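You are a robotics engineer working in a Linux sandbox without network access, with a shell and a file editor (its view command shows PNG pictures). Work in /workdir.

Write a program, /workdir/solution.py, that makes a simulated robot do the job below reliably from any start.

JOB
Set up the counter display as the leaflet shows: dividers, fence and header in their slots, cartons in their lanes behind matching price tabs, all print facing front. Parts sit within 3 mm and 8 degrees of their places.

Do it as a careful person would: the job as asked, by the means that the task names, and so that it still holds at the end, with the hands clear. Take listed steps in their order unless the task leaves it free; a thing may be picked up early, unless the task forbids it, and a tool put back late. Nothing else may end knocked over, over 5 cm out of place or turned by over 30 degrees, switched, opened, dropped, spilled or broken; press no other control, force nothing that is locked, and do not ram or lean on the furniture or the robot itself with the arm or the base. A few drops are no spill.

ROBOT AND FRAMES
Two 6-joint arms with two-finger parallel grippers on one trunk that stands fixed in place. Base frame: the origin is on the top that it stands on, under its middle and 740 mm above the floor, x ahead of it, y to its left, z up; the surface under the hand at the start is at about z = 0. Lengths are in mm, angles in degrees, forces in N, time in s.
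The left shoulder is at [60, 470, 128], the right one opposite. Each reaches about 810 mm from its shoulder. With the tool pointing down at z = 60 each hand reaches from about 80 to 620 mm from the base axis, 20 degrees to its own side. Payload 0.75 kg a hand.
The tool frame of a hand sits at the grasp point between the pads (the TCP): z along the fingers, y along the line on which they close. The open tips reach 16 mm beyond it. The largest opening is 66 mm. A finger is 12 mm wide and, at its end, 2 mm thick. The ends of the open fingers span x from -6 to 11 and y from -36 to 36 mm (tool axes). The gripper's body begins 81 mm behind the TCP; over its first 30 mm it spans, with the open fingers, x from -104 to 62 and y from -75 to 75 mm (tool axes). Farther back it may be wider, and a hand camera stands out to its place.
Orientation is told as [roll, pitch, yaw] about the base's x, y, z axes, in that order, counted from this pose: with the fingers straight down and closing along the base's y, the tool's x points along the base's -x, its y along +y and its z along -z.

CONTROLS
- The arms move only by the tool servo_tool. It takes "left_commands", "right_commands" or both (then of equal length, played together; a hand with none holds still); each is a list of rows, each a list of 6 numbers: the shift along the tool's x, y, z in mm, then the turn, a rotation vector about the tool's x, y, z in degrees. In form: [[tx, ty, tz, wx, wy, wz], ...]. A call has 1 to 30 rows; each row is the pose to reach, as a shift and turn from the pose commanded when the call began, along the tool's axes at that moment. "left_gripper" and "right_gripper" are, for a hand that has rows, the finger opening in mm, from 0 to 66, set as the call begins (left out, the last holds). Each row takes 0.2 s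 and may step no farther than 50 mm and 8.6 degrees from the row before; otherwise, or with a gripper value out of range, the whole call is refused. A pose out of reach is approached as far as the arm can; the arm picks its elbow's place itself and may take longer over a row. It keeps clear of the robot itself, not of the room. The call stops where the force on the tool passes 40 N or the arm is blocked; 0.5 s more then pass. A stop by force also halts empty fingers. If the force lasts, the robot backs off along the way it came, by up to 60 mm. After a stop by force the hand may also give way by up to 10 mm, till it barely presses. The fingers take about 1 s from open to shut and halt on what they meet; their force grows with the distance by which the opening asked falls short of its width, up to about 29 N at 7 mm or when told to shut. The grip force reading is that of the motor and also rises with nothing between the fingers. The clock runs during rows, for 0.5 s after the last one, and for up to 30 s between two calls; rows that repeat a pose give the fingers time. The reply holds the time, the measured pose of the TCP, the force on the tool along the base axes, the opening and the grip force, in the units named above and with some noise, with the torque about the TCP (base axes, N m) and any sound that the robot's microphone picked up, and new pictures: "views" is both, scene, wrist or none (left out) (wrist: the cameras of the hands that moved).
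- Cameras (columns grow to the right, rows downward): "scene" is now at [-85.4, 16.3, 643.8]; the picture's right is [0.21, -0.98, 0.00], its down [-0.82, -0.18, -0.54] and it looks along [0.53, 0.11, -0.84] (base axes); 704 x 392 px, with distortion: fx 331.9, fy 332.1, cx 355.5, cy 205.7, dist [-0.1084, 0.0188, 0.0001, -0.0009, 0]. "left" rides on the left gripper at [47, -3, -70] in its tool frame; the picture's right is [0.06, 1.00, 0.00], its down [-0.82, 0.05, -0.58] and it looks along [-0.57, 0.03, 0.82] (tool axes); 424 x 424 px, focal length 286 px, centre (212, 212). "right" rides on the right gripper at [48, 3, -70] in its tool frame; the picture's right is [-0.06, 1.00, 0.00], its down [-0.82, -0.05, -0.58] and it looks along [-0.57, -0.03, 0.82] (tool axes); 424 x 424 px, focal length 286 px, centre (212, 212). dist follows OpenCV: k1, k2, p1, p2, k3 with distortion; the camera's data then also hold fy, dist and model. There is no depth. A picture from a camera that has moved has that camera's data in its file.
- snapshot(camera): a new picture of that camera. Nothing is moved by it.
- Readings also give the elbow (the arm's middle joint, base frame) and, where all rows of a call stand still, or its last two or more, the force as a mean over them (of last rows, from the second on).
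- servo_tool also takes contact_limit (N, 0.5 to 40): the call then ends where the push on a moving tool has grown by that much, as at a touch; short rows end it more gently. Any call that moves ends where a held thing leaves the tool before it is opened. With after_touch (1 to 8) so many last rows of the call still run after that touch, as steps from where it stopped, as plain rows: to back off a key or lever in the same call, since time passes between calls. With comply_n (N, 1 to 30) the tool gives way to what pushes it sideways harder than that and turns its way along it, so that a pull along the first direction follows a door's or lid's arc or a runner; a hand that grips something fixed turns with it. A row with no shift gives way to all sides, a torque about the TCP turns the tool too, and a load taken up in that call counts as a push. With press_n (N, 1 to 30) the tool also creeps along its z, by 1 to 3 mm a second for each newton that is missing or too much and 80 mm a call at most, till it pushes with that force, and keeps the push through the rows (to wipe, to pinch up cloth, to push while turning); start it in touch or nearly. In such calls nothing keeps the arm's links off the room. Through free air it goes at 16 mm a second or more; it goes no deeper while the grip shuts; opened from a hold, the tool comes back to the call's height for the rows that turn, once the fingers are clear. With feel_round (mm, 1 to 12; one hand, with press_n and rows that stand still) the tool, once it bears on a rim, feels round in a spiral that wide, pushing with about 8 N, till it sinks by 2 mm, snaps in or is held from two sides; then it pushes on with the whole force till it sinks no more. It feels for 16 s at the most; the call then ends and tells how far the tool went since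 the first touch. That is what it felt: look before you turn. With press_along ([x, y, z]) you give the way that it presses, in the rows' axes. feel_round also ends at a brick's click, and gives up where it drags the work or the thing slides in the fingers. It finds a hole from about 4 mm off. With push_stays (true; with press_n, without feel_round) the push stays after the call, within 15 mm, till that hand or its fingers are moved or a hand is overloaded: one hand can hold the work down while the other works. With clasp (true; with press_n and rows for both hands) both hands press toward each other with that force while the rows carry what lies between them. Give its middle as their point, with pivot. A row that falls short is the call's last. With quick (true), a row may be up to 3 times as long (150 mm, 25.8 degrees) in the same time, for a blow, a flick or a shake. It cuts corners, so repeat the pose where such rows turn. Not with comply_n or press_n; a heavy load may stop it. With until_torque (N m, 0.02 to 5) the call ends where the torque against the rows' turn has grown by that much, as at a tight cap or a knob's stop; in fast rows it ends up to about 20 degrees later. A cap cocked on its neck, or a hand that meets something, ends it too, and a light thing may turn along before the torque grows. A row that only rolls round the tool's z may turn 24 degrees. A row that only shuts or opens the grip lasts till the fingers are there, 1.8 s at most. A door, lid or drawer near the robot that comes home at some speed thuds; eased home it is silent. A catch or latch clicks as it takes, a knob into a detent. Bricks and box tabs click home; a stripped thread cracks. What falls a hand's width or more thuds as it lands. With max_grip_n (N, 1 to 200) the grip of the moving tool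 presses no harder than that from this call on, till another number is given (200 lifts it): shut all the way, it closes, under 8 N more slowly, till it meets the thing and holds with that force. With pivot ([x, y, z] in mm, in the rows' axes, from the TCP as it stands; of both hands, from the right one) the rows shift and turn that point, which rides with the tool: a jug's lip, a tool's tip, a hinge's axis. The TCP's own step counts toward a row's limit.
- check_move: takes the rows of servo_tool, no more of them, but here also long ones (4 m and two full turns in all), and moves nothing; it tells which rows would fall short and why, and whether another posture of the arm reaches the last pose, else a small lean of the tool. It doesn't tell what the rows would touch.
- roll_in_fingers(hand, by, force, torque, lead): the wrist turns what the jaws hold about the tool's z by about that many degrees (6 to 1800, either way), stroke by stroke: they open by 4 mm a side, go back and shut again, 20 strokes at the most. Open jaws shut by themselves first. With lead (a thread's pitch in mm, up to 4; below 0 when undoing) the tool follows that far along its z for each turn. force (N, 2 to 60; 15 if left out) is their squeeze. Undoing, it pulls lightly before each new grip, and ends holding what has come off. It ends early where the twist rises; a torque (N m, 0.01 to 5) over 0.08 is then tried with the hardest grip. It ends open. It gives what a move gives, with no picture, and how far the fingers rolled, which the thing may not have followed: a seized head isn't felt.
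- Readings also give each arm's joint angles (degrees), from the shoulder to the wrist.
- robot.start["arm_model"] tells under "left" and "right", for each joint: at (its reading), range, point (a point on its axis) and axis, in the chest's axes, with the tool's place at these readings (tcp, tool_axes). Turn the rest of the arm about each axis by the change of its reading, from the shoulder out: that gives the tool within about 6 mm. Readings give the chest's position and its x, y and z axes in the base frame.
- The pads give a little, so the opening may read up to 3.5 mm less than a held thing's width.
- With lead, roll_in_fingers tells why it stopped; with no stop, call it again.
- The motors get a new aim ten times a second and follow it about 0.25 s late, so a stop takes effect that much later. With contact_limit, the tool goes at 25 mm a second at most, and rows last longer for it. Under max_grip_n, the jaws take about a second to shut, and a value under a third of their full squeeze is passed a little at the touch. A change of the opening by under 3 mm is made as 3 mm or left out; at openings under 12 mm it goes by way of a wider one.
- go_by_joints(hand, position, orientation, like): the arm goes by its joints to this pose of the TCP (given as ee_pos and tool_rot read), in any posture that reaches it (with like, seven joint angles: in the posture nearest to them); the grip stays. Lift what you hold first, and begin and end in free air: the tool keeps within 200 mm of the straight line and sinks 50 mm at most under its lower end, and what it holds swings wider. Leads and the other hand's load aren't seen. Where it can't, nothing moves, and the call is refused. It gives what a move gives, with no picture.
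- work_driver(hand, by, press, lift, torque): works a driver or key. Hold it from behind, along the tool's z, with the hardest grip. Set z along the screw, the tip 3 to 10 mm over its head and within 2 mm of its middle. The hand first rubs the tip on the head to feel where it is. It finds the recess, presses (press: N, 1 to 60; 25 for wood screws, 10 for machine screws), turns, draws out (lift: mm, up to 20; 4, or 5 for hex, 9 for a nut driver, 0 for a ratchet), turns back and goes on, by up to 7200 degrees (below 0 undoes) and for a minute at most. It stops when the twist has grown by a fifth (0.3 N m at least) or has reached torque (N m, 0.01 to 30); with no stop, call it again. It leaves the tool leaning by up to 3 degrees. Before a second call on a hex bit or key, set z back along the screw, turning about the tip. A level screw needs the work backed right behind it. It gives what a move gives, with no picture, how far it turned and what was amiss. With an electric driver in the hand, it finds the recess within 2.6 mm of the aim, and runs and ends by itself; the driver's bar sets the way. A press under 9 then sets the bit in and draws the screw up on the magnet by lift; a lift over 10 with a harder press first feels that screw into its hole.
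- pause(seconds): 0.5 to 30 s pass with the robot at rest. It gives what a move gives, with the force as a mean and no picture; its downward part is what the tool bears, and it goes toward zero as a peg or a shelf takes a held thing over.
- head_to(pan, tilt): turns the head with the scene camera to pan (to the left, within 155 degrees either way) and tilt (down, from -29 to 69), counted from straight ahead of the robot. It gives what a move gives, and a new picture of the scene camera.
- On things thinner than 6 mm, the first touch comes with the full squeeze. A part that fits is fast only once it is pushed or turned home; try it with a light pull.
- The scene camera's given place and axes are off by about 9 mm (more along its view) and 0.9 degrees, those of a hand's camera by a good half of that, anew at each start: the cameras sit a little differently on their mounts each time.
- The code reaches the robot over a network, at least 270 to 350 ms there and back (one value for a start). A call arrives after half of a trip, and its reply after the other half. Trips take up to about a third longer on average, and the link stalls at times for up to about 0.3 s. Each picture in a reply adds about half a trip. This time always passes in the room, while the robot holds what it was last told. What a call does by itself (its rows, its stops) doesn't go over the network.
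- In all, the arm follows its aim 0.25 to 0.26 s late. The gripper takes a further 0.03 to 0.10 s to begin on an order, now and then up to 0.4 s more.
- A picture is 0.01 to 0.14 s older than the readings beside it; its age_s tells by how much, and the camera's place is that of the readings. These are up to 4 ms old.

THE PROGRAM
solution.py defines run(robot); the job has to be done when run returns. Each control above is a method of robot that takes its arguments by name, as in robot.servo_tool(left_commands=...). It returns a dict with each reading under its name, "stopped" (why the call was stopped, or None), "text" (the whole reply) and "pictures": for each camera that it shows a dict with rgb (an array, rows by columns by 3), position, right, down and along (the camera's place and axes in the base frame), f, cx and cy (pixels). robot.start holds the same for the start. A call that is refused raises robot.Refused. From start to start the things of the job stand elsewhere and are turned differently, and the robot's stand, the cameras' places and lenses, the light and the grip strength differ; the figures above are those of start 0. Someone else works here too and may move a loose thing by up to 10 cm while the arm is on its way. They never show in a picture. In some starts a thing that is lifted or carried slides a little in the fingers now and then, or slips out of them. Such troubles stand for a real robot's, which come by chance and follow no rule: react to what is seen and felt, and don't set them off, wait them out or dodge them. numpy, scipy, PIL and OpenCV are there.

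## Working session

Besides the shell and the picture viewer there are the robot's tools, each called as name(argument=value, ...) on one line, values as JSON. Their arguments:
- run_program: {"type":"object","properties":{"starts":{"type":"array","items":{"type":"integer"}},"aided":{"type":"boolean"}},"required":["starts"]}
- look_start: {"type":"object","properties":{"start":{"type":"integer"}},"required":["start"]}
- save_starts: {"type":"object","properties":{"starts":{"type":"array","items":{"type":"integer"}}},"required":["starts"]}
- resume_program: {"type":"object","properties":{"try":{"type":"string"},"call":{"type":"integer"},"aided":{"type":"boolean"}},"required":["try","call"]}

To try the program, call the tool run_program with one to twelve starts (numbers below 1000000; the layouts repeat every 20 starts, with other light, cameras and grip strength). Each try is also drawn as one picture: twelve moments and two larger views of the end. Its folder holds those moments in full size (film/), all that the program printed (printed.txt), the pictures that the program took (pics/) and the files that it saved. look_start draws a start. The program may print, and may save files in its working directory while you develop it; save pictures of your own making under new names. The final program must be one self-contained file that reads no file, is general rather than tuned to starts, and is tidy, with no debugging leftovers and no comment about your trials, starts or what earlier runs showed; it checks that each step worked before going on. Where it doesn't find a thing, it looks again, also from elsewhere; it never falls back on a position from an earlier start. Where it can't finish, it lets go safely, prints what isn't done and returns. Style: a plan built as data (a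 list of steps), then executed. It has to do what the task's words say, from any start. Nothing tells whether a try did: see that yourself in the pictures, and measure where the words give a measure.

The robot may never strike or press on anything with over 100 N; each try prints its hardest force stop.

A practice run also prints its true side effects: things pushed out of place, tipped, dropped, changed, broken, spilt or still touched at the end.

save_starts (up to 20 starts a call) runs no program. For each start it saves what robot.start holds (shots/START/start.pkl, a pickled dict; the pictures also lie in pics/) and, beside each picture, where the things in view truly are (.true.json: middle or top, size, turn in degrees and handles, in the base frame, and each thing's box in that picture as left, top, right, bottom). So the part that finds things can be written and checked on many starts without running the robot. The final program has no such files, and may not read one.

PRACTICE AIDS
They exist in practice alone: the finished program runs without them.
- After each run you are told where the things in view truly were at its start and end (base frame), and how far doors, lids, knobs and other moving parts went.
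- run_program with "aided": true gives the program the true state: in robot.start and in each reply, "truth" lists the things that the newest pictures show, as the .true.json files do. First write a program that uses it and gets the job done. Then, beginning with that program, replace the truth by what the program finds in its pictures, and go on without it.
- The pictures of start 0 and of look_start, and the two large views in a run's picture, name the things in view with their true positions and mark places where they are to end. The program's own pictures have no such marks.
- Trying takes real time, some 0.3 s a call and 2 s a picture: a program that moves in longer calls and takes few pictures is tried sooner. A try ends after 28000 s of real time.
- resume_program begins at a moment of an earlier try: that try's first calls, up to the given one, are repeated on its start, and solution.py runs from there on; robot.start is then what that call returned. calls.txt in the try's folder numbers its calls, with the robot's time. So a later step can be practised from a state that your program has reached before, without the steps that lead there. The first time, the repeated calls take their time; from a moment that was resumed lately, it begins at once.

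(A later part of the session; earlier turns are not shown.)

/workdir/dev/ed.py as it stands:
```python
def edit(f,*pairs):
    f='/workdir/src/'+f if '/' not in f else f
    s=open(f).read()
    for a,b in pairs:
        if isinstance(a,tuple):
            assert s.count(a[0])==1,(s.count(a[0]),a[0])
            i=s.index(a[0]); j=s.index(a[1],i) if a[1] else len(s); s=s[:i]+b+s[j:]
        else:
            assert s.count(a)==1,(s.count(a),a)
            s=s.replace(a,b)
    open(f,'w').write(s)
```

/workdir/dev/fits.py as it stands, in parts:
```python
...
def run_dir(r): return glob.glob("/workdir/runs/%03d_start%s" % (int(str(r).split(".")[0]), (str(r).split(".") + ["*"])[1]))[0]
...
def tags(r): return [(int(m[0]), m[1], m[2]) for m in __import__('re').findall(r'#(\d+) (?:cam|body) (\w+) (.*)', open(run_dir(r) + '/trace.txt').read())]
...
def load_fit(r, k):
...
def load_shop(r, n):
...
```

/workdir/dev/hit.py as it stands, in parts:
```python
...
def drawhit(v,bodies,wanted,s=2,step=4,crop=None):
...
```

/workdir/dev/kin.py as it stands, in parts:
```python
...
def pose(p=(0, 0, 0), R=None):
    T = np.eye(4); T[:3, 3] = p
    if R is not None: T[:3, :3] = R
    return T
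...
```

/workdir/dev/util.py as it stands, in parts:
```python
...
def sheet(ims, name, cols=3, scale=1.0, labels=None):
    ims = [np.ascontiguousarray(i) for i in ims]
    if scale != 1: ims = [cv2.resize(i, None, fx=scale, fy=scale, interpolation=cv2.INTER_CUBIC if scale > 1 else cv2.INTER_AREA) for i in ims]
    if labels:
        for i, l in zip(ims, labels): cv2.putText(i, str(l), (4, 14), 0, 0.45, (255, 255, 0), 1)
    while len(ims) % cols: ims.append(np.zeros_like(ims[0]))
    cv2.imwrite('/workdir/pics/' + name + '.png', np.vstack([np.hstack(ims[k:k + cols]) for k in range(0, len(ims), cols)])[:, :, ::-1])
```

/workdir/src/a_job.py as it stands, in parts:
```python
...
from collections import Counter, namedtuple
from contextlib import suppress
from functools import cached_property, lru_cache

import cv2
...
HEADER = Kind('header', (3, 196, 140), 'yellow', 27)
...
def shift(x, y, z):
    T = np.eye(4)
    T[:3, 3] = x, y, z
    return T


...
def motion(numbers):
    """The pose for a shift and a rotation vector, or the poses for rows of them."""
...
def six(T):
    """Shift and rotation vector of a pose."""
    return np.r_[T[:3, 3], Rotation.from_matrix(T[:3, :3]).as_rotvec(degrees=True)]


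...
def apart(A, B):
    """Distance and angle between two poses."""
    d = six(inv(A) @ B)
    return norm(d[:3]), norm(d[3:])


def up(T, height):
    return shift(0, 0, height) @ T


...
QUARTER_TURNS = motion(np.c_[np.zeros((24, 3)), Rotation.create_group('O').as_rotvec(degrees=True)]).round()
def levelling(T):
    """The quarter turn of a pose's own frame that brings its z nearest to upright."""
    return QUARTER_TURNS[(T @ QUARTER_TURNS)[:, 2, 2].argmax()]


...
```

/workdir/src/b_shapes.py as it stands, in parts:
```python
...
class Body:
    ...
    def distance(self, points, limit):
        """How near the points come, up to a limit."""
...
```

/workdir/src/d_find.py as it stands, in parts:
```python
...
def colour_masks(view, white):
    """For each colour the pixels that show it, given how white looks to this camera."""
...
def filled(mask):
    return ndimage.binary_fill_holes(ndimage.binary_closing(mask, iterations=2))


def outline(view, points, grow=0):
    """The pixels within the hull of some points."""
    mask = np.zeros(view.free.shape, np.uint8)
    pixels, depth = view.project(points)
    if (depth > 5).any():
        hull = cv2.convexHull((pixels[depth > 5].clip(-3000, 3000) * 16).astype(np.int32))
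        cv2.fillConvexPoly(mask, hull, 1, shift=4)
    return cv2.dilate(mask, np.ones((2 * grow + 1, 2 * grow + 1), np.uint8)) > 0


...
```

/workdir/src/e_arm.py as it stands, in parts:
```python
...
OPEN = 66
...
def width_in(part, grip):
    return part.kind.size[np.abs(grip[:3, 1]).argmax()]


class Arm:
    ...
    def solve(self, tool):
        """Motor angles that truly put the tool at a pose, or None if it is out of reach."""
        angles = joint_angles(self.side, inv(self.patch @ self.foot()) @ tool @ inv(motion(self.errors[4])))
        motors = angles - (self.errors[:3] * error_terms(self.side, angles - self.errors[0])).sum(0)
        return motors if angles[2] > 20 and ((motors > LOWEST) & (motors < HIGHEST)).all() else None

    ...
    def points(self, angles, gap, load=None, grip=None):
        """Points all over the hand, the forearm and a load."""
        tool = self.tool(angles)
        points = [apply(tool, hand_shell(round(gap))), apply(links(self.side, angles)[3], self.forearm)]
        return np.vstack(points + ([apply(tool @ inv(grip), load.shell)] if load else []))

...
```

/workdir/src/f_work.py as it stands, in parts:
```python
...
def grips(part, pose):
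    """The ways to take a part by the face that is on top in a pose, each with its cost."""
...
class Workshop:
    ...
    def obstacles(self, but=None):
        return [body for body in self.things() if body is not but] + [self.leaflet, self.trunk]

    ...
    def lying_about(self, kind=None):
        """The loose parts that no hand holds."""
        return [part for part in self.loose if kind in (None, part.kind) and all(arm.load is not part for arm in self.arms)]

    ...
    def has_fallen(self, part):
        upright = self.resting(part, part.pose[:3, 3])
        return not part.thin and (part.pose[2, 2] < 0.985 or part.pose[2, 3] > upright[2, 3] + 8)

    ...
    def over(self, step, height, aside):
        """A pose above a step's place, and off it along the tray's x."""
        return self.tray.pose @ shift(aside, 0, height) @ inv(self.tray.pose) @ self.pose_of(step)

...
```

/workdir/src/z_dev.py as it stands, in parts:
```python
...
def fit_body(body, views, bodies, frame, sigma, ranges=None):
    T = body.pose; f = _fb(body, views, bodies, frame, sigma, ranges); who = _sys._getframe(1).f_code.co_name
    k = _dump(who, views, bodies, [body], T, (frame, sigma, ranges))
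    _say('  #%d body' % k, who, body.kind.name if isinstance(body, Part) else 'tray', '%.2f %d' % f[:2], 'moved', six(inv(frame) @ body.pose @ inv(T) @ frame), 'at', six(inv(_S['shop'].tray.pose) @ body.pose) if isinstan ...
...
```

View /workdir/pics/f.png

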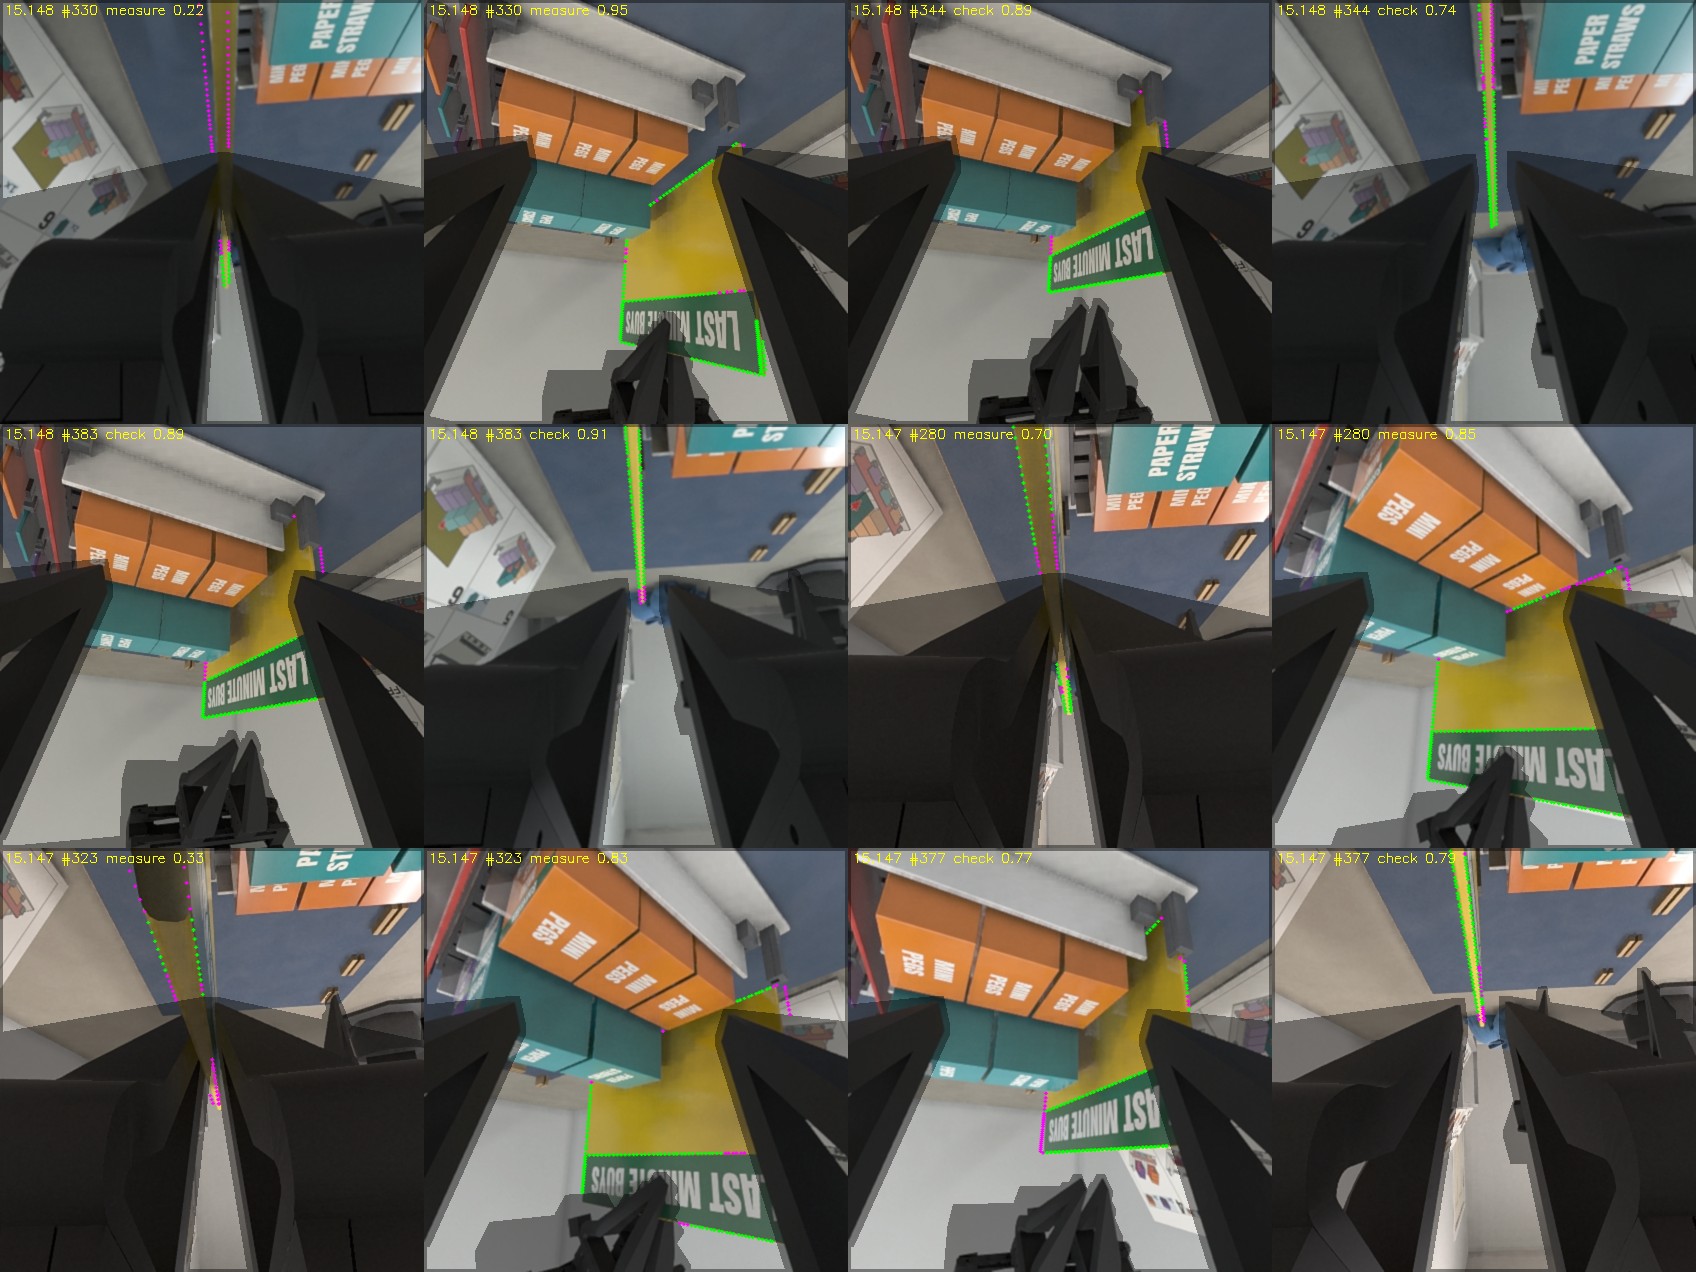

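```bash
cd /workdir/dev; grep -n "tray_in tray" ../runs/015_start148/trace.txt | awk -F'[][]' '{print $2, $3}' | awk '$1>725' | head -30 | cut -c1-60 | tr '\n' ';'; ls ../runs/015_start148/pics | grep scene | tail -8; cat > headfit.py <<'EOF'
from fits import *
from hit import drawhit
r='15.148'; ims=[]
for k,tag,rest in tags(r):
    if tag!='tray_in' or k<300: continue
    d,views,bodies,tg=load_fit(r,k)
    v=views[0]
    if v.image.shape[1]<500: continue
    H=[b for b in bodies if getattr(b,'kind',None) is HEADER][0]
    tray=tg[0]
    if apart(H.pose,tray.pose)[0]>200: continue
    for dy in (-2,0,2):
        H.pose=tray.pose@shift(82.3,dy,70)
        f=fit_body(H,[v],bodies,H.pose,(0.5,4,0.5,2,1,0.3))
        print(k,f[:2],six(inv(tray.pose)@H.pose).round(2))
    ims.append(drawhit(v,bodies,[H],4,3,600)[0])
sheet(ims,'f',3,1,['']*len(ims))
EOF
python headfit.py
```

```text
734 1649s    #345 body tray_in tray 0.74 160 moved ;760 1704s    #359 body tray_in tray 0.72 336 moved ;763 1708s    #363 body tray_in tray 0.72 339 moved ;768 1719s    #367 body tray_in tray 0.66 298 moved ;775 1732s    #374 body tray_in tray 0.71 329 moved ;781 1744s    #378 body tray_in tray 0.68 294 moved ;785 1756s    #381 body tray_in tray 0.66 300 moved ;792 1776s    #384 body tray_in tray 0.74 159 moved ;815 1826s    #394 body tray_in tray 0.67 303 moved ;822 1845s    #397 body tray_in tray 0.73 156 moved ;743_scene.json
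743_scene.png
786_scene.json
786_scene.png
845_scene.json
845_scene.png
875_scene.json
875_scene.png
345 (0.9464285714285714, 106) [82.82 -0.78 70.38  0.43  0.73  0.02]
345 (0.9375, 105) [82.82 -0.78 70.38  0.44  0.72  0.02]
345 (0.9375, 105) [82.81 -0.68 70.38  0.44  0.73  0.02]
384 (0.9642857142857143, 108) [82.84 -0.29 70.42  0.34  0.93  0.01]
384 (0.9642857142857143, 108) [82.84 -0.24 70.42  0.34  0.93  0.02]
384 (0.9642857142857143, 108) [82.84 -0.2  70.43  0.35  0.93  0.02]
397 (0.9464285714285714, 106) [82.77 -0.02 70.33  0.36  0.52  0.02]
397 (0.9464285714285714, 106) [82.78  0.03 70.33  0.38  0.52  0.03]
397 (0.9553571428571429, 107) [82.77  0.06 70.34  0.38  0.52  0.03]
```

View /workdir/pics/f.png

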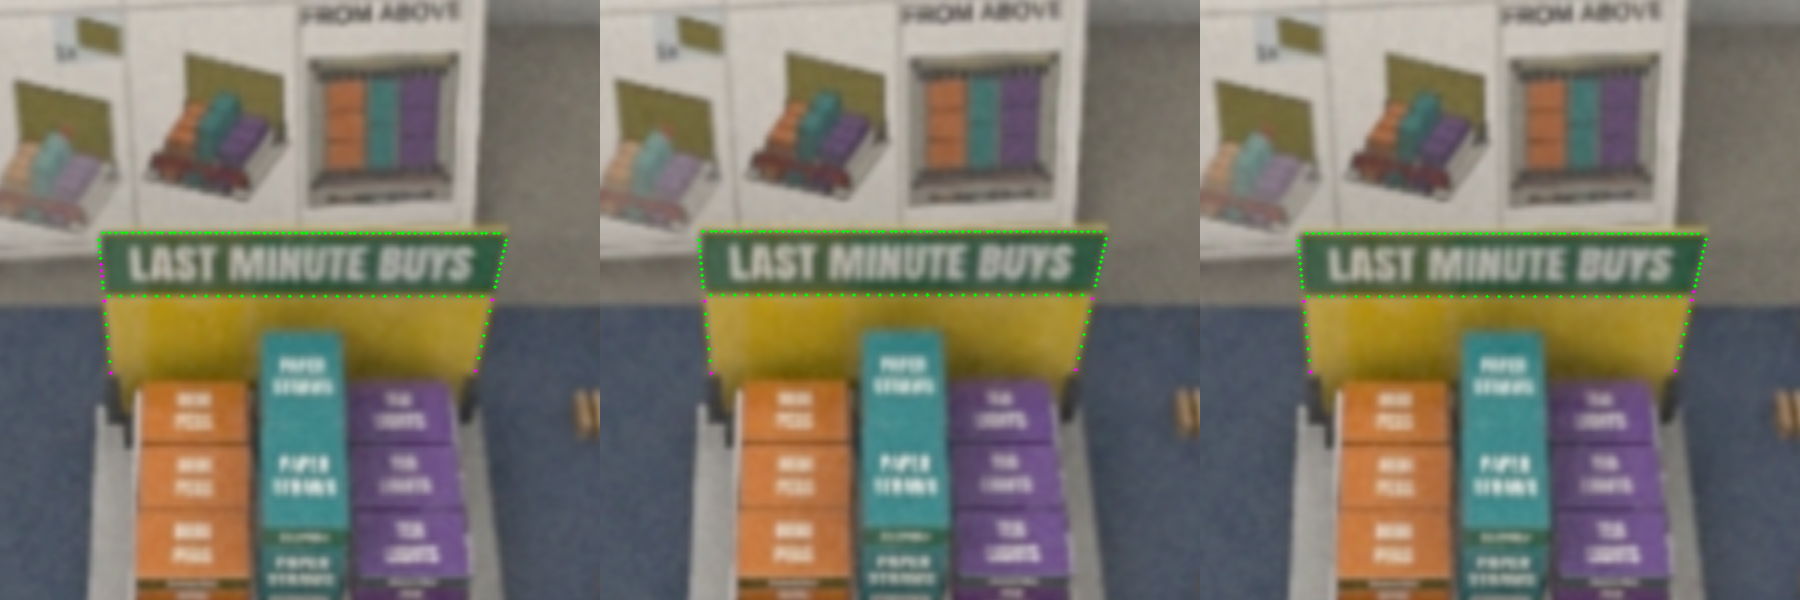

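```bash
cd /workdir/dev; ./tr 15.150 200 | grep "fallen\|faces" | sed -n '3,4p'; ls ../runs/015_start150/shop4* | tr '\n' ' ' | sed 's/[^ ]*shop//g'; cat > whygrip.py <<'EOF'
from fits import *
w=load_shop(sys.argv[1],int(sys.argv[2]))
p=[p for p in w.lying_about() if w.has_fallen(p)][0]
print(p.kind.name,(inv(w.tray.pose)@p.pose)[:3].round(2))
for g,c in grips(p,p.pose):
    T=p.pose@g
    if T[2,2]>-0.75: continue
    out=[]
    for arm in w.arms:
        lo,hi=arm.solve(T),arm.solve(up(T,50))
        if lo is None or hi is None: out.append('reach'); continue
        pts=arm.points(lo,min(OPEN,width_in(p,g)+10)); d=[(b.distance(pts,10),getattr(getattr(b,'kind',None),'name','other')) for b in w.obstacles(p)]
        out.append('%.1f %s'%min(d))
    print('z',T[:3,2].round(1),'x',T[:3,0].round(1),width_in(p,g),out)
EOF
python whygrip.py 15.149 350 | head -30
```

```text
[432 947s] #227 fallen tea light carton 0.8 6 [331.8 -95.7 37.6] [[-0.02, 0.03, 1.0], [0.05, -1.0, 0.0], [1.0, 0.05, 0.0]]
[432 947s] faces [[0.02, -0.03, -1.0], [-0.05, 1.0, -0.0], [1.0, 0.05, 0.0]]
4.pkl 409.pkl 412.pkl 414.pkl 417.pkl 432.pkl 436.pkl 437.pkl 438.pkl 439.pkl 440.pkl 441.pkl 442.pkl 443.pkl 444.pkl 445.pkl 446.pkl 447.pkl 448.pkl tea light carton [[ 0.99 -0.13 -0.08 37.14]
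 [ 0.03  0.72 -0.69 51.64]
 [ 0.15  0.68  0.71 48.1 ]]
z [ 0.1  0.6 -0.8] x [-0.1  0.8  0.5] 39 ['reach', '10.0 divider']
z [ 0.1  0.4 -0.9] x [-0.1  0.9  0.4] 39 ['reach', '10.0 divider']
z [ 0.1  0.2 -1. ] x [-0.1  1.   0.2] 39 ['10.0 divider', '10.0 divider']
z [ 0.1  0.1 -1. ] x [-0.   1.   0.1] 39 ['10.0 divider', '10.0 divider']
z [ 0.1 -0.  -1. ] x [-0.  1. -0.] 39 ['10.0 divider', 'reach']
z [ 0.2 -0.1 -1. ] x [-0.   1.  -0.1] 39 ['10.0 divider', 'reach']
z [ 0.1  0.6 -0.8] x [ 0.1 -0.8 -0.5] 39 ['reach', '10.0 divider']
z [ 0.1  0.4 -0.9] x [ 0.1 -0.9 -0.4] 39 ['10.0 divider', '10.0 divider']
z [ 0.1  0.2 -1. ] x [ 0.1 -1.  -0.2] 39 ['10.0 divider', '10.0 divider']
z [ 0.1  0.1 -1. ] x [ 0.  -1.  -0.1] 39 ['10.0 divider', '10.0 divider']
z [ 0.1 -0.  -1. ] x [ 0. -1.  0.] 39 ['10.0 divider', 'reach']
z [ 0.2 -0.1 -1. ] x [ 0.  -1.   0.1] 39 ['10.0 divider', 'reach']
```

```bash
cd /workdir/dev; cat lib.py | head -20; python - <<'EOF'
from ed import edit
edit('a_job.py', ("from contextlib import suppress\n", "from contextlib import suppress\nfrom copy import copy\n"),
 ('''    return QUARTER_TURNS[(T @ QUARTER_TURNS)[:, 2, 2].argmax()]
''','''    return max(QUARTER_TURNS, key=lambda turned: ((T @ turned)[2, 2], turned.trace()))
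'''))
edit('d_find.py', ("def outline(view, points, grow=0):\n", '''def unlettered(view, masks, kind):
    """A copy of a view with the white print on the cartons of a kind painted over."""
    card = masks[kind.colour] | masks['green']
    letters = ndimage.binary_dilation(filled(card) & ~card, iterations=2)
    letters &= ndimage.binary_erosion(filled(card), iterations=2)
    plain = copy(view)
    plain.image = cv2.inpaint(view.image.astype(np.uint8), letters.astype(np.uint8), 3, cv2.INPAINT_TELEA)
    plain.image = plain.image.astype(np.float32)
    return plain


def outline(view, points, grow=0):
'''))
EOF
cat > unl.py <<'EOF'
from fits import *
from hit import drawhit
rng=np.random.default_rng(0); ims=[];labs=[]; res=[]
for r in sys.argv[1:]:
    fs=sorted(glob.glob(run_dir(r)+'/shop*.pkl'),key=lambda f:int(f.split('shop')[-1][:-4]))
    w=load_shop(r,int(fs[-1].split('shop')[-1][:-4]))
    for k,tag,rest in tags(r):
        if tag!='locate' or 'carton' not in rest or ' P' in rest: continue
        d,views,bodies,tg=load_fit(r,k); v=views[0]; p=tg[0]; frame,sigma,ranges=d['args']
        if not ranges: continue
        hand=[b for b in bodies if len(b.low)==12][0]
        arm=w.arms[0] if hand.pose[1,3]<0 else w.arms[1]
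        u=unlettered(v,colour_masks(v,arm.white),p.kind); T=p.pose; row=[]
        for view in (v,u):
            out=[]
            for s in range(2):
                off=np.random.default_rng(k*7+s).normal(0,1,6)*(3,3,0,0,0,4)*s
                p.pose=frame@motion(off)@inv(frame)@d['before']; f=fit_body(p,[view],bodies,p.pose@levelling(p.pose),sigma,ranges)
                out.append((f.share,apart(p.pose,T)[0]))
            row+=out
        res.append(row)
        if max(x[1] for x in row)>1.2 or min(x[0] for x in row)<0.55:
            print(r,k,p.kind.name[:4],' '.join('%.2f/%.1f'%x for x in row)); ims.append(drawhit(u,bodies,[p],1.5,4,320)[0]); labs.append(f'{r} {k}')
res=np.array(res); print(len(res),'share',res[:,:,0].mean(0),'median dist',np.median(res[:,:,1],0))
sheet(ims[:15],'f',5,1,labs[:15])
EOF
python unl.py 15.150 15.145 15.144 15.148 15.152 15.141 15.142 15.146 15.147
```

```text
import glob, pickle, sys, time, json, copy
exec(compile(''.join(open(f).read() for f in sorted(glob.glob('/workdir/src/[a-y]_*.py'))), 'main', 'exec'))
sys.path.insert(0, '/workdir/dev')
from util import sheet
np.set_printoptions(precision=2, suppress=True, linewidth=200)
def draw(v, bodies, wanted=None, scale=2, step=3):
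    E = v.edges(bodies, wanted or bodies, step)
    im = cv2.resize(np.clip((v.image.clip(0) / 255.) ** 0.75 * 255 * np.where(v.free, 1, 0.6)[..., None], 0, 255).astype(np.uint8), None, fx=scale, fy=scale, interpolation=cv2.INTER_CUBIC)
    for u in E.pixels: cv2.circle(im, tuple((((u + 0.5) * scale - 0.5) * 8).round().astype(int)), 5, (0, 255, 0), -1, cv2.LINE_AA, 3)
    return im
NAMED={'lane divider':DIVIDER,'front fence':FENCE,'header panel':HEADER,'orange price tab':ORANGE_TAB,'teal price tab':TEAL_TAB,'purple price tab':PURPLE_TAB,'peg carton':PEGS,'straw carton':STRAWS,'tea light carton':LIGHTS}
def true_parts(things):
    return [Part(NAMED[t['name']], shift(*t['centre']) @ turn('z', t['yaw'] + 90)) for t in things if t['name'] in NAMED]
def shot(s):
    d = pickle.load(open(f'/workdir/shots/{s}/start.pkl', 'rb'))
    return d, true_parts(json.load(open(f'/workdir/shots/{s}/pics/000_scene.true.json'))['things'])
15.150 214 tea  0.46/0.0 0.46/0.0 0.55/12.6 0.55/12.6
15.145 257 stra 0.52/0.0 0.27/3.0 0.52/0.0 0.54/0.0
15.145 299 stra 0.42/0.1 0.41/0.1 0.48/8.5 0.46/8.4
15.145 303 stra 0.38/0.0 0.36/0.0 0.49/5.9 0.48/8.5
15.145 307 stra 0.49/0.0 0.49/0.0 0.29/1.0 0.40/7.3
15.145 312 stra 0.47/0.1 0.49/0.1 0.53/8.2 0.54/8.2
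15.141 164 tea  0.64/0.1 0.63/0.0 0.52/0.1 0.52/0.1
143 share [0.88 0.88 0.8  0.8 ] median dist [0.01 0.01 0.02 0.02]
```

View /workdir/pics/f.png

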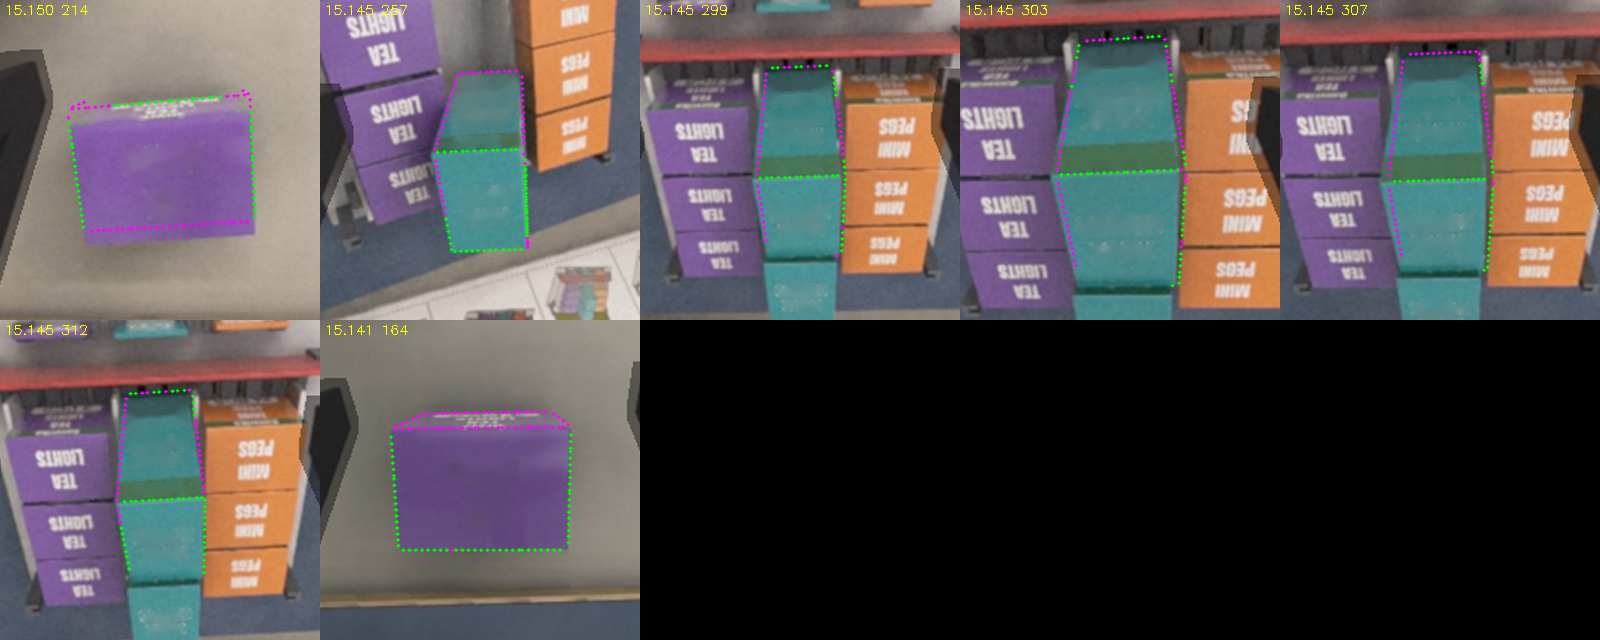

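```bash
cd /workdir && wc -l src/*.py && cat src/a_job.py src/b_shapes.py
```

```text
  131 src/a_job.py
  137 src/b_shapes.py
  223 src/c_vision.py
  236 src/d_find.py
  288 src/e_arm.py
  693 src/f_work.py
   89 src/z_dev.py
 1797 total
"""Sets up the counter display that the leaflet shows, with two arms.

Everything in the room is modelled as boxes. The head camera finds the tray and the loose parts; each arm then
learns its own errors from pictures of the tray. A part is looked at closely before it is gripped, measured again
in the hand over its place while the other hand's camera watches, eased in by feel, and checked when it stands free.

Lengths are in mm and angles in degrees. A pose is a 4 x 4 matrix, in the base frame unless said otherwise.
"""
import itertools
from collections import Counter, namedtuple
from contextlib import suppress
from copy import copy
from functools import cached_property, lru_cache

import cv2
import numpy as np
from numpy.linalg import inv, norm
from scipy import ndimage
from scipy.spatial.transform import Rotation

# ------------------------------------------------------------------------------------------------------- the job

# A part's own frame is in its middle; its print faces -x and z is up. Bite is how far down the fingers take it.
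Kind = namedtuple('Kind', 'name size colour bite')
DIVIDER = Kind('divider', (3, 143, 36), 'white', 22)
FENCE = Kind('fence', (3, 196, 36), 'red', 18)
HEADER = Kind('header', (3, 196, 140), 'yellow', 27)
ORANGE_TAB = Kind('orange tab', (3, 38, 32), 'orange', 16)
TEAL_TAB = Kind('teal tab', (3, 38, 32), 'teal', 16)
PURPLE_TAB = Kind('purple tab', (3, 38, 32), 'purple', 16)
PEGS = Kind('peg carton', (39, 54, 58), 'orange', 17)
STRAWS = Kind('straw carton', (59, 39, 95), 'teal', 24)
LIGHTS = Kind('tea light carton', (39, 54, 58), 'purple', 17)

# A step puts one part at x, y and yaw in the tray's frame. Its gates are the rims that the part has to pass on
# the way down: the rim's height over the tray's floor, and how far along x the part keeps off its place there.
Step = namedtuple('Step', 'kind x y yaw gates')
COMB, FENCE_POST, HEADER_POST, CLIP, LANE, ROW = 13.7, 20.0, 40.0, 12.7, 36.0, 58.0
# The cartons at the ends of a lane go in first and close to its ends, which leaves the last one the most room.
ROW_OF_THREE = ((41.2, ((LANE, -6),)), (-41.2, ((LANE, 6),)), (0, ((ROW, 0), (LANE, 0))))
PLAN = [
    *[Step(DIVIDER, 0, y, 90, ((COMB, 0),)) for y in (82.5, 22.5, -22.5, -82.5)],
    Step(FENCE, -81.25, 0, 0, ((FENCE_POST, 0),)),
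    Step(PURPLE_TAB, -103.3, -52.5, 0, ((CLIP, 0),)),
    Step(TEAL_TAB, -103.3, 0, 0, ((CLIP, 0),)),
    Step(ORANGE_TAB, -103.3, 52.5, 0, ((CLIP, 0),)),
    *[Step(LIGHTS, x, -52.5, 0, gates) for x, gates in ROW_OF_THREE],
    *[Step(PEGS, x, 52.5, 0, gates) for x, gates in ROW_OF_THREE],
    Step(STRAWS, 31.2, 0, 0, ((ROW, -6), (LANE, -6))),
    Step(STRAWS, -29.8, 0, 0, ((STRAWS.size[2], -7), (LANE, -5), (COMB, 0))),
    Step(HEADER, 82.3, 0, 0, ((HEADER_POST, 0),)),
]


class Setback(Exception):
    """Something did not go as planned; the step is tried again from a fresh look."""


class Slip(Setback):
    """A part has left the fingers."""

    def __init__(self, part):
        super().__init__(f'the {part.kind.name} slipped out of the fingers')
        self.part = part


# --------------------------------------------------------------------------------------------------------- poses

def shift(x, y, z):
    T = np.eye(4)
    T[:3, 3] = x, y, z
    return T


def turn(axis, angle):
    """Turn about the axis 'x', 'y' or 'z'."""
    i, j = {'x': (1, 2), 'y': (2, 0), 'z': (0, 1)}[axis]
    T = np.eye(4)
    T[i, i] = T[j, j] = np.cos(np.radians(angle))
    T[j, i] = np.sin(np.radians(angle))
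    T[i, j] = -T[j, i]
    return T


def motion(numbers):
    """The pose for a shift and a rotation vector, or the poses for rows of them."""
    numbers = np.asarray(numbers, float)
    T = np.tile(np.eye(4), numbers.shape[:-1] + (1, 1))
    T[..., :3, 3] = numbers[..., :3]
    T[..., :3, :3] = Rotation.from_rotvec(numbers[..., 3:], degrees=True).as_matrix()
    return T


def six(T):
    """Shift and rotation vector of a pose."""
    return np.r_[T[:3, 3], Rotation.from_matrix(T[:3, :3]).as_rotvec(degrees=True)]


def apply(T, points):
    return points @ T[:3, :3].T + T[:3, 3]


def apart(A, B):
    """Distance and angle between two poses."""
    d = six(inv(A) @ B)
    return norm(d[:3]), norm(d[3:])


def up(T, height):
    return shift(0, 0, height) @ T


def turn_of(T):
    """A pose without its shift."""
    return shift(*-T[:3, 3]) @ T


QUARTER_TURNS = motion(np.c_[np.zeros((24, 3)), Rotation.create_group('O').as_rotvec(degrees=True)]).round()


def levelling(T):
    """The quarter turn of a pose's own frame that brings its z nearest to upright."""
    return max(QUARTER_TURNS, key=lambda turned: ((T @ turned)[2, 2], turned.trace()))


def grid(*ranges):
    """All combinations of values; each range is (reach to either side, step), or 0 for none."""
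    axes = [np.arange(-(r[0] // r[1]), r[0] // r[1] + 1) * r[1] if r else [0] for r in ranges]
    return np.stack(np.meshgrid(*axes, indexing='ij'), -1).reshape(-1, len(ranges))


# -------------------------------------------------------------------------------------------------------- shapes

COLOURS = {  # of faces that look up, where white is 200
    'table': (148, 141, 133), 'mat': (62, 72, 91), 'wood': (170, 138, 98), 'white': (200, 200, 200),
    'grey': (95, 98, 104), 'black': (48, 48, 48), 'red': (195, 72, 68), 'yellow': (235, 195, 52),
    'green': (55, 115, 78), 'orange': (228, 130, 70), 'purple': (122, 92, 163), 'teal': (60, 138, 143),
}
MAT, FLOOR = 12.0, 17.6  # heights of the mat on the board and of the tray's floor


class Body:
    """Boxes (x0, x1, y0, y1, z0, z1, colour) at a pose."""

    def __init__(self, boxes, pose):
        self.pose = pose
        spans = np.array([box[:6] for box in boxes], float).reshape(-1, 3, 2)
        self.low, self.high = spans.min(2), spans.max(2)
        self.colours = np.array([COLOURS[box[6]] for box in boxes], float)

    @cached_property
    def rims(self):
        """Points along the boxes' edges: place, step along, the two faces' normals, box, way to a corner, length."""
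        rows = []
        for box, (low, high) in enumerate(zip(self.low, self.high)):
            for a, su, sv in itertools.product(range(3), (-1, 1), (-1, 1)):
                u, v, length = (a + 1) % 3, (a + 2) % 3, high[a] - low[a]
                n = int(np.clip(length, 1, 300))
                along = (np.arange(n) + 0.5) * length / n
                row = np.zeros((n, 15))
                row[:, [u, v]] = (high if su > 0 else low)[u], (high if sv > 0 else low)[v]
                row[:, [3 + a, 6 + u, 9 + v, 12, 14]] = length / n, su, sv, box, length
                row[:, a], row[:, 13] = low[a] + along, np.minimum(along, along[::-1])
                rows.append(row)
        return np.vstack(rows)

    @cached_property
    def shell(self):
        """Points all over the boxes' faces, closer on small boxes."""
        points = []
        for low, high in zip(self.low, self.high):
            counts = np.ceil((high - low) / np.clip(np.median(high - low) / 3, 5, 16)).astype(int) + 1
            cells = np.indices(counts).reshape(3, -1).T / (counts - 1)
            points.append(low + cells[((cells == 0) | (cells == 1)).any(1)] * (high - low))
        return np.vstack(points)

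    def distance(self, points, limit):
        """How near the points come, up to a limit."""
        points = apply(inv(self.pose), points)
        near = ((points > self.low.min(0) - limit) & (points < self.high.max(0) + limit)).all(1)
        if not near.any():
            return limit
        beyond = np.maximum(self.low - points[near, None], points[near, None] - self.high)
        return min(limit, (norm(beyond.clip(0), axis=2) + beyond.max(2).clip(None, 0)).min())

    def cast(self, origin, rays):
        """For each ray: the depth at which it meets the body, the box, and the z of that face's normal."""
        origin, rays = apply(inv(self.pose), origin), rays @ self.pose[:3, :3]
        slopes = (1 / np.where(np.abs(rays) < 1e-9, 1e-9, rays)).astype(np.float32).T[:, :, None]
        a, b = (slopes * (side - origin).astype(np.float32).T[:, None] for side in (self.low, self.high))
        enter = np.minimum(a, b)
        depth = enter.max(0)
        depth[(depth > np.maximum(a, b).min(0)) | (depth < 0)] = np.inf
        ray, box = np.arange(len(rays)), depth.argmin(1)
        axis = enter[:, ray, box].argmax(0)
        grazing = np.abs(rays[ray, axis]) < 0.08 * norm(rays, axis=1)  # such a face mirrors what lies behind it
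        return np.where(grazing, np.inf, depth[ray, box]), box, -np.sign(rays[ray, axis]) * self.pose[2, axis]


class Part(Body):
    """One of the things to be placed."""

    def __init__(self, kind, pose):
        x, y, z = self.half = np.array(kind.size) / 2
        boxes = [(-x, x, -y, y, -z, z, kind.colour)]
        if kind is HEADER:
            boxes.append((-x - 0.05, -x, -y, y, z - 42, z, 'green'))
        super().__init__(boxes, pose)
        self.kind = kind
        self.thin = x < 3
        self.corners = self.half * list(itertools.product((-1, 1), repeat=3))
        self.rack = None
        self.prints = None  # a carton's top, once it was seen from close by
        self.faced = kind in (DIVIDER, FENCE)  # whether it is known which side is the front
        self.doubted = False  # whether it may have toppled

    def height(self):
        """From its lowest corner up to its middle."""
        return np.abs(self.pose[2, :3]) @ self.half


# What is printed on a carton, as boxes in parts of its half size, and how much of each box the print covers:
# the band, the name and the label on the front, the bar code on the back, the name on the top.
CARTON_MARKS = ((-1, -1, -1, 1, 0.68, 1, 1.0), (-1, -1, -0.4, 0.4, -0.15, 0.55, 0.4),
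                (-1, -1, -0.75, 0.75, -0.65, -0.25, 1.0), (1, 1, -0.78, 0.78, -0.8, -0.25, 1.0),
                (-0.65, 0.65, -0.4, 0.4, 1, 1, 0.4))


def tray_boxes():
    boxes = [(-112.3, 91.9, -107.9, 107.9, -3, 0, 'white')]
    slots = (np.arange(12) - 5.5) * 15
    for side in (-1, 1):
        boxes.append((side * 72.3, side * 75.2, -92, 92, 0, COMB, 'grey'))
        boxes += [(side * 61.25, side * 72.3, a, b, 0, COMB, 'grey')
                  for a, b in zip([-92, *slots + 1.87], [*slots - 1.87, 92])]
    posts = [(-81.25, 0, 98.8, FENCE_POST), (82.3, 0, 98.8, HEADER_POST)]
    posts += [(-103.3, y, 19.65, CLIP) for y in (-52.5, 0, 52.5)]
    for (x, y, end, height), side in itertools.product(posts, (-1, 1)):
        boxes.append((x - 4.7, x + 4.7, y + side * end, y + side * (end + 3.7), 0, height, 'grey'))
        boxes += [(x + jaw * 2, x + jaw * 4.7, y + side * (end - 5.85), y + side * end, 0, height, 'grey')
                  for jaw in (-1, 1)]
    return boxes


def rack_boxes(part):
    """The wooden blocks between which a thin part stands at first, in its own frame."""
    end, foot = part.half[1] - 2, -part.half[2]
    return [(jaw * 2, jaw * 7.5, side * max(end - 24, 0), side * end, foot, foot + 10, 'wood')
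            for jaw in (-1, 1) for side in (-1, 1)]


def hand_boxes(gap):
    """A hand in its tool frame."""
    finger = [(-4, 10, 3, 6, 16), (-10, 12, 7, -8, 6), (-18, 14, 14, -30, -8), (-30, 22, 28, -81, -30)]
    boxes = [(x0, x1, side * gap / 2, side * (gap / 2 + thick), z0, z1, 'black')
             for x0, x1, thick, z0, z1 in finger for side in (-1, 1)]
    return boxes + [(-45, 62, -75, 75, -111, -81, 'black'), (-130, 30, -30, 30, -150, -90, 'black'),
                    (-45, 45, -45, 45, -235, -150, 'black'), (30, 64, -20, 20, -81, -60, 'black')]


# In the tray's frame: the board, the table, and the room kept free for the leaflet that leans behind the board.
BOARD = (-144.4, 173.2, -388.7, 386.4)
BOARD_BOXES = [(*BOARD, MAT - FLOOR - 1, MAT - FLOOR, 'mat'), (*BOARD, -FLOOR, MAT - FLOOR - 1, 'wood')]
TABLE_BOXES = [(-900, 900, -1200, 1200, -60, -FLOOR, 'table')]
LEAFLET_BOXES = [(BOARD[1] + 20 + 0.55 * z, 600, -260, 340, z - FLOOR, z + 50 - FLOOR, 'table')
                 for z in range(0, 300, 50)]
```

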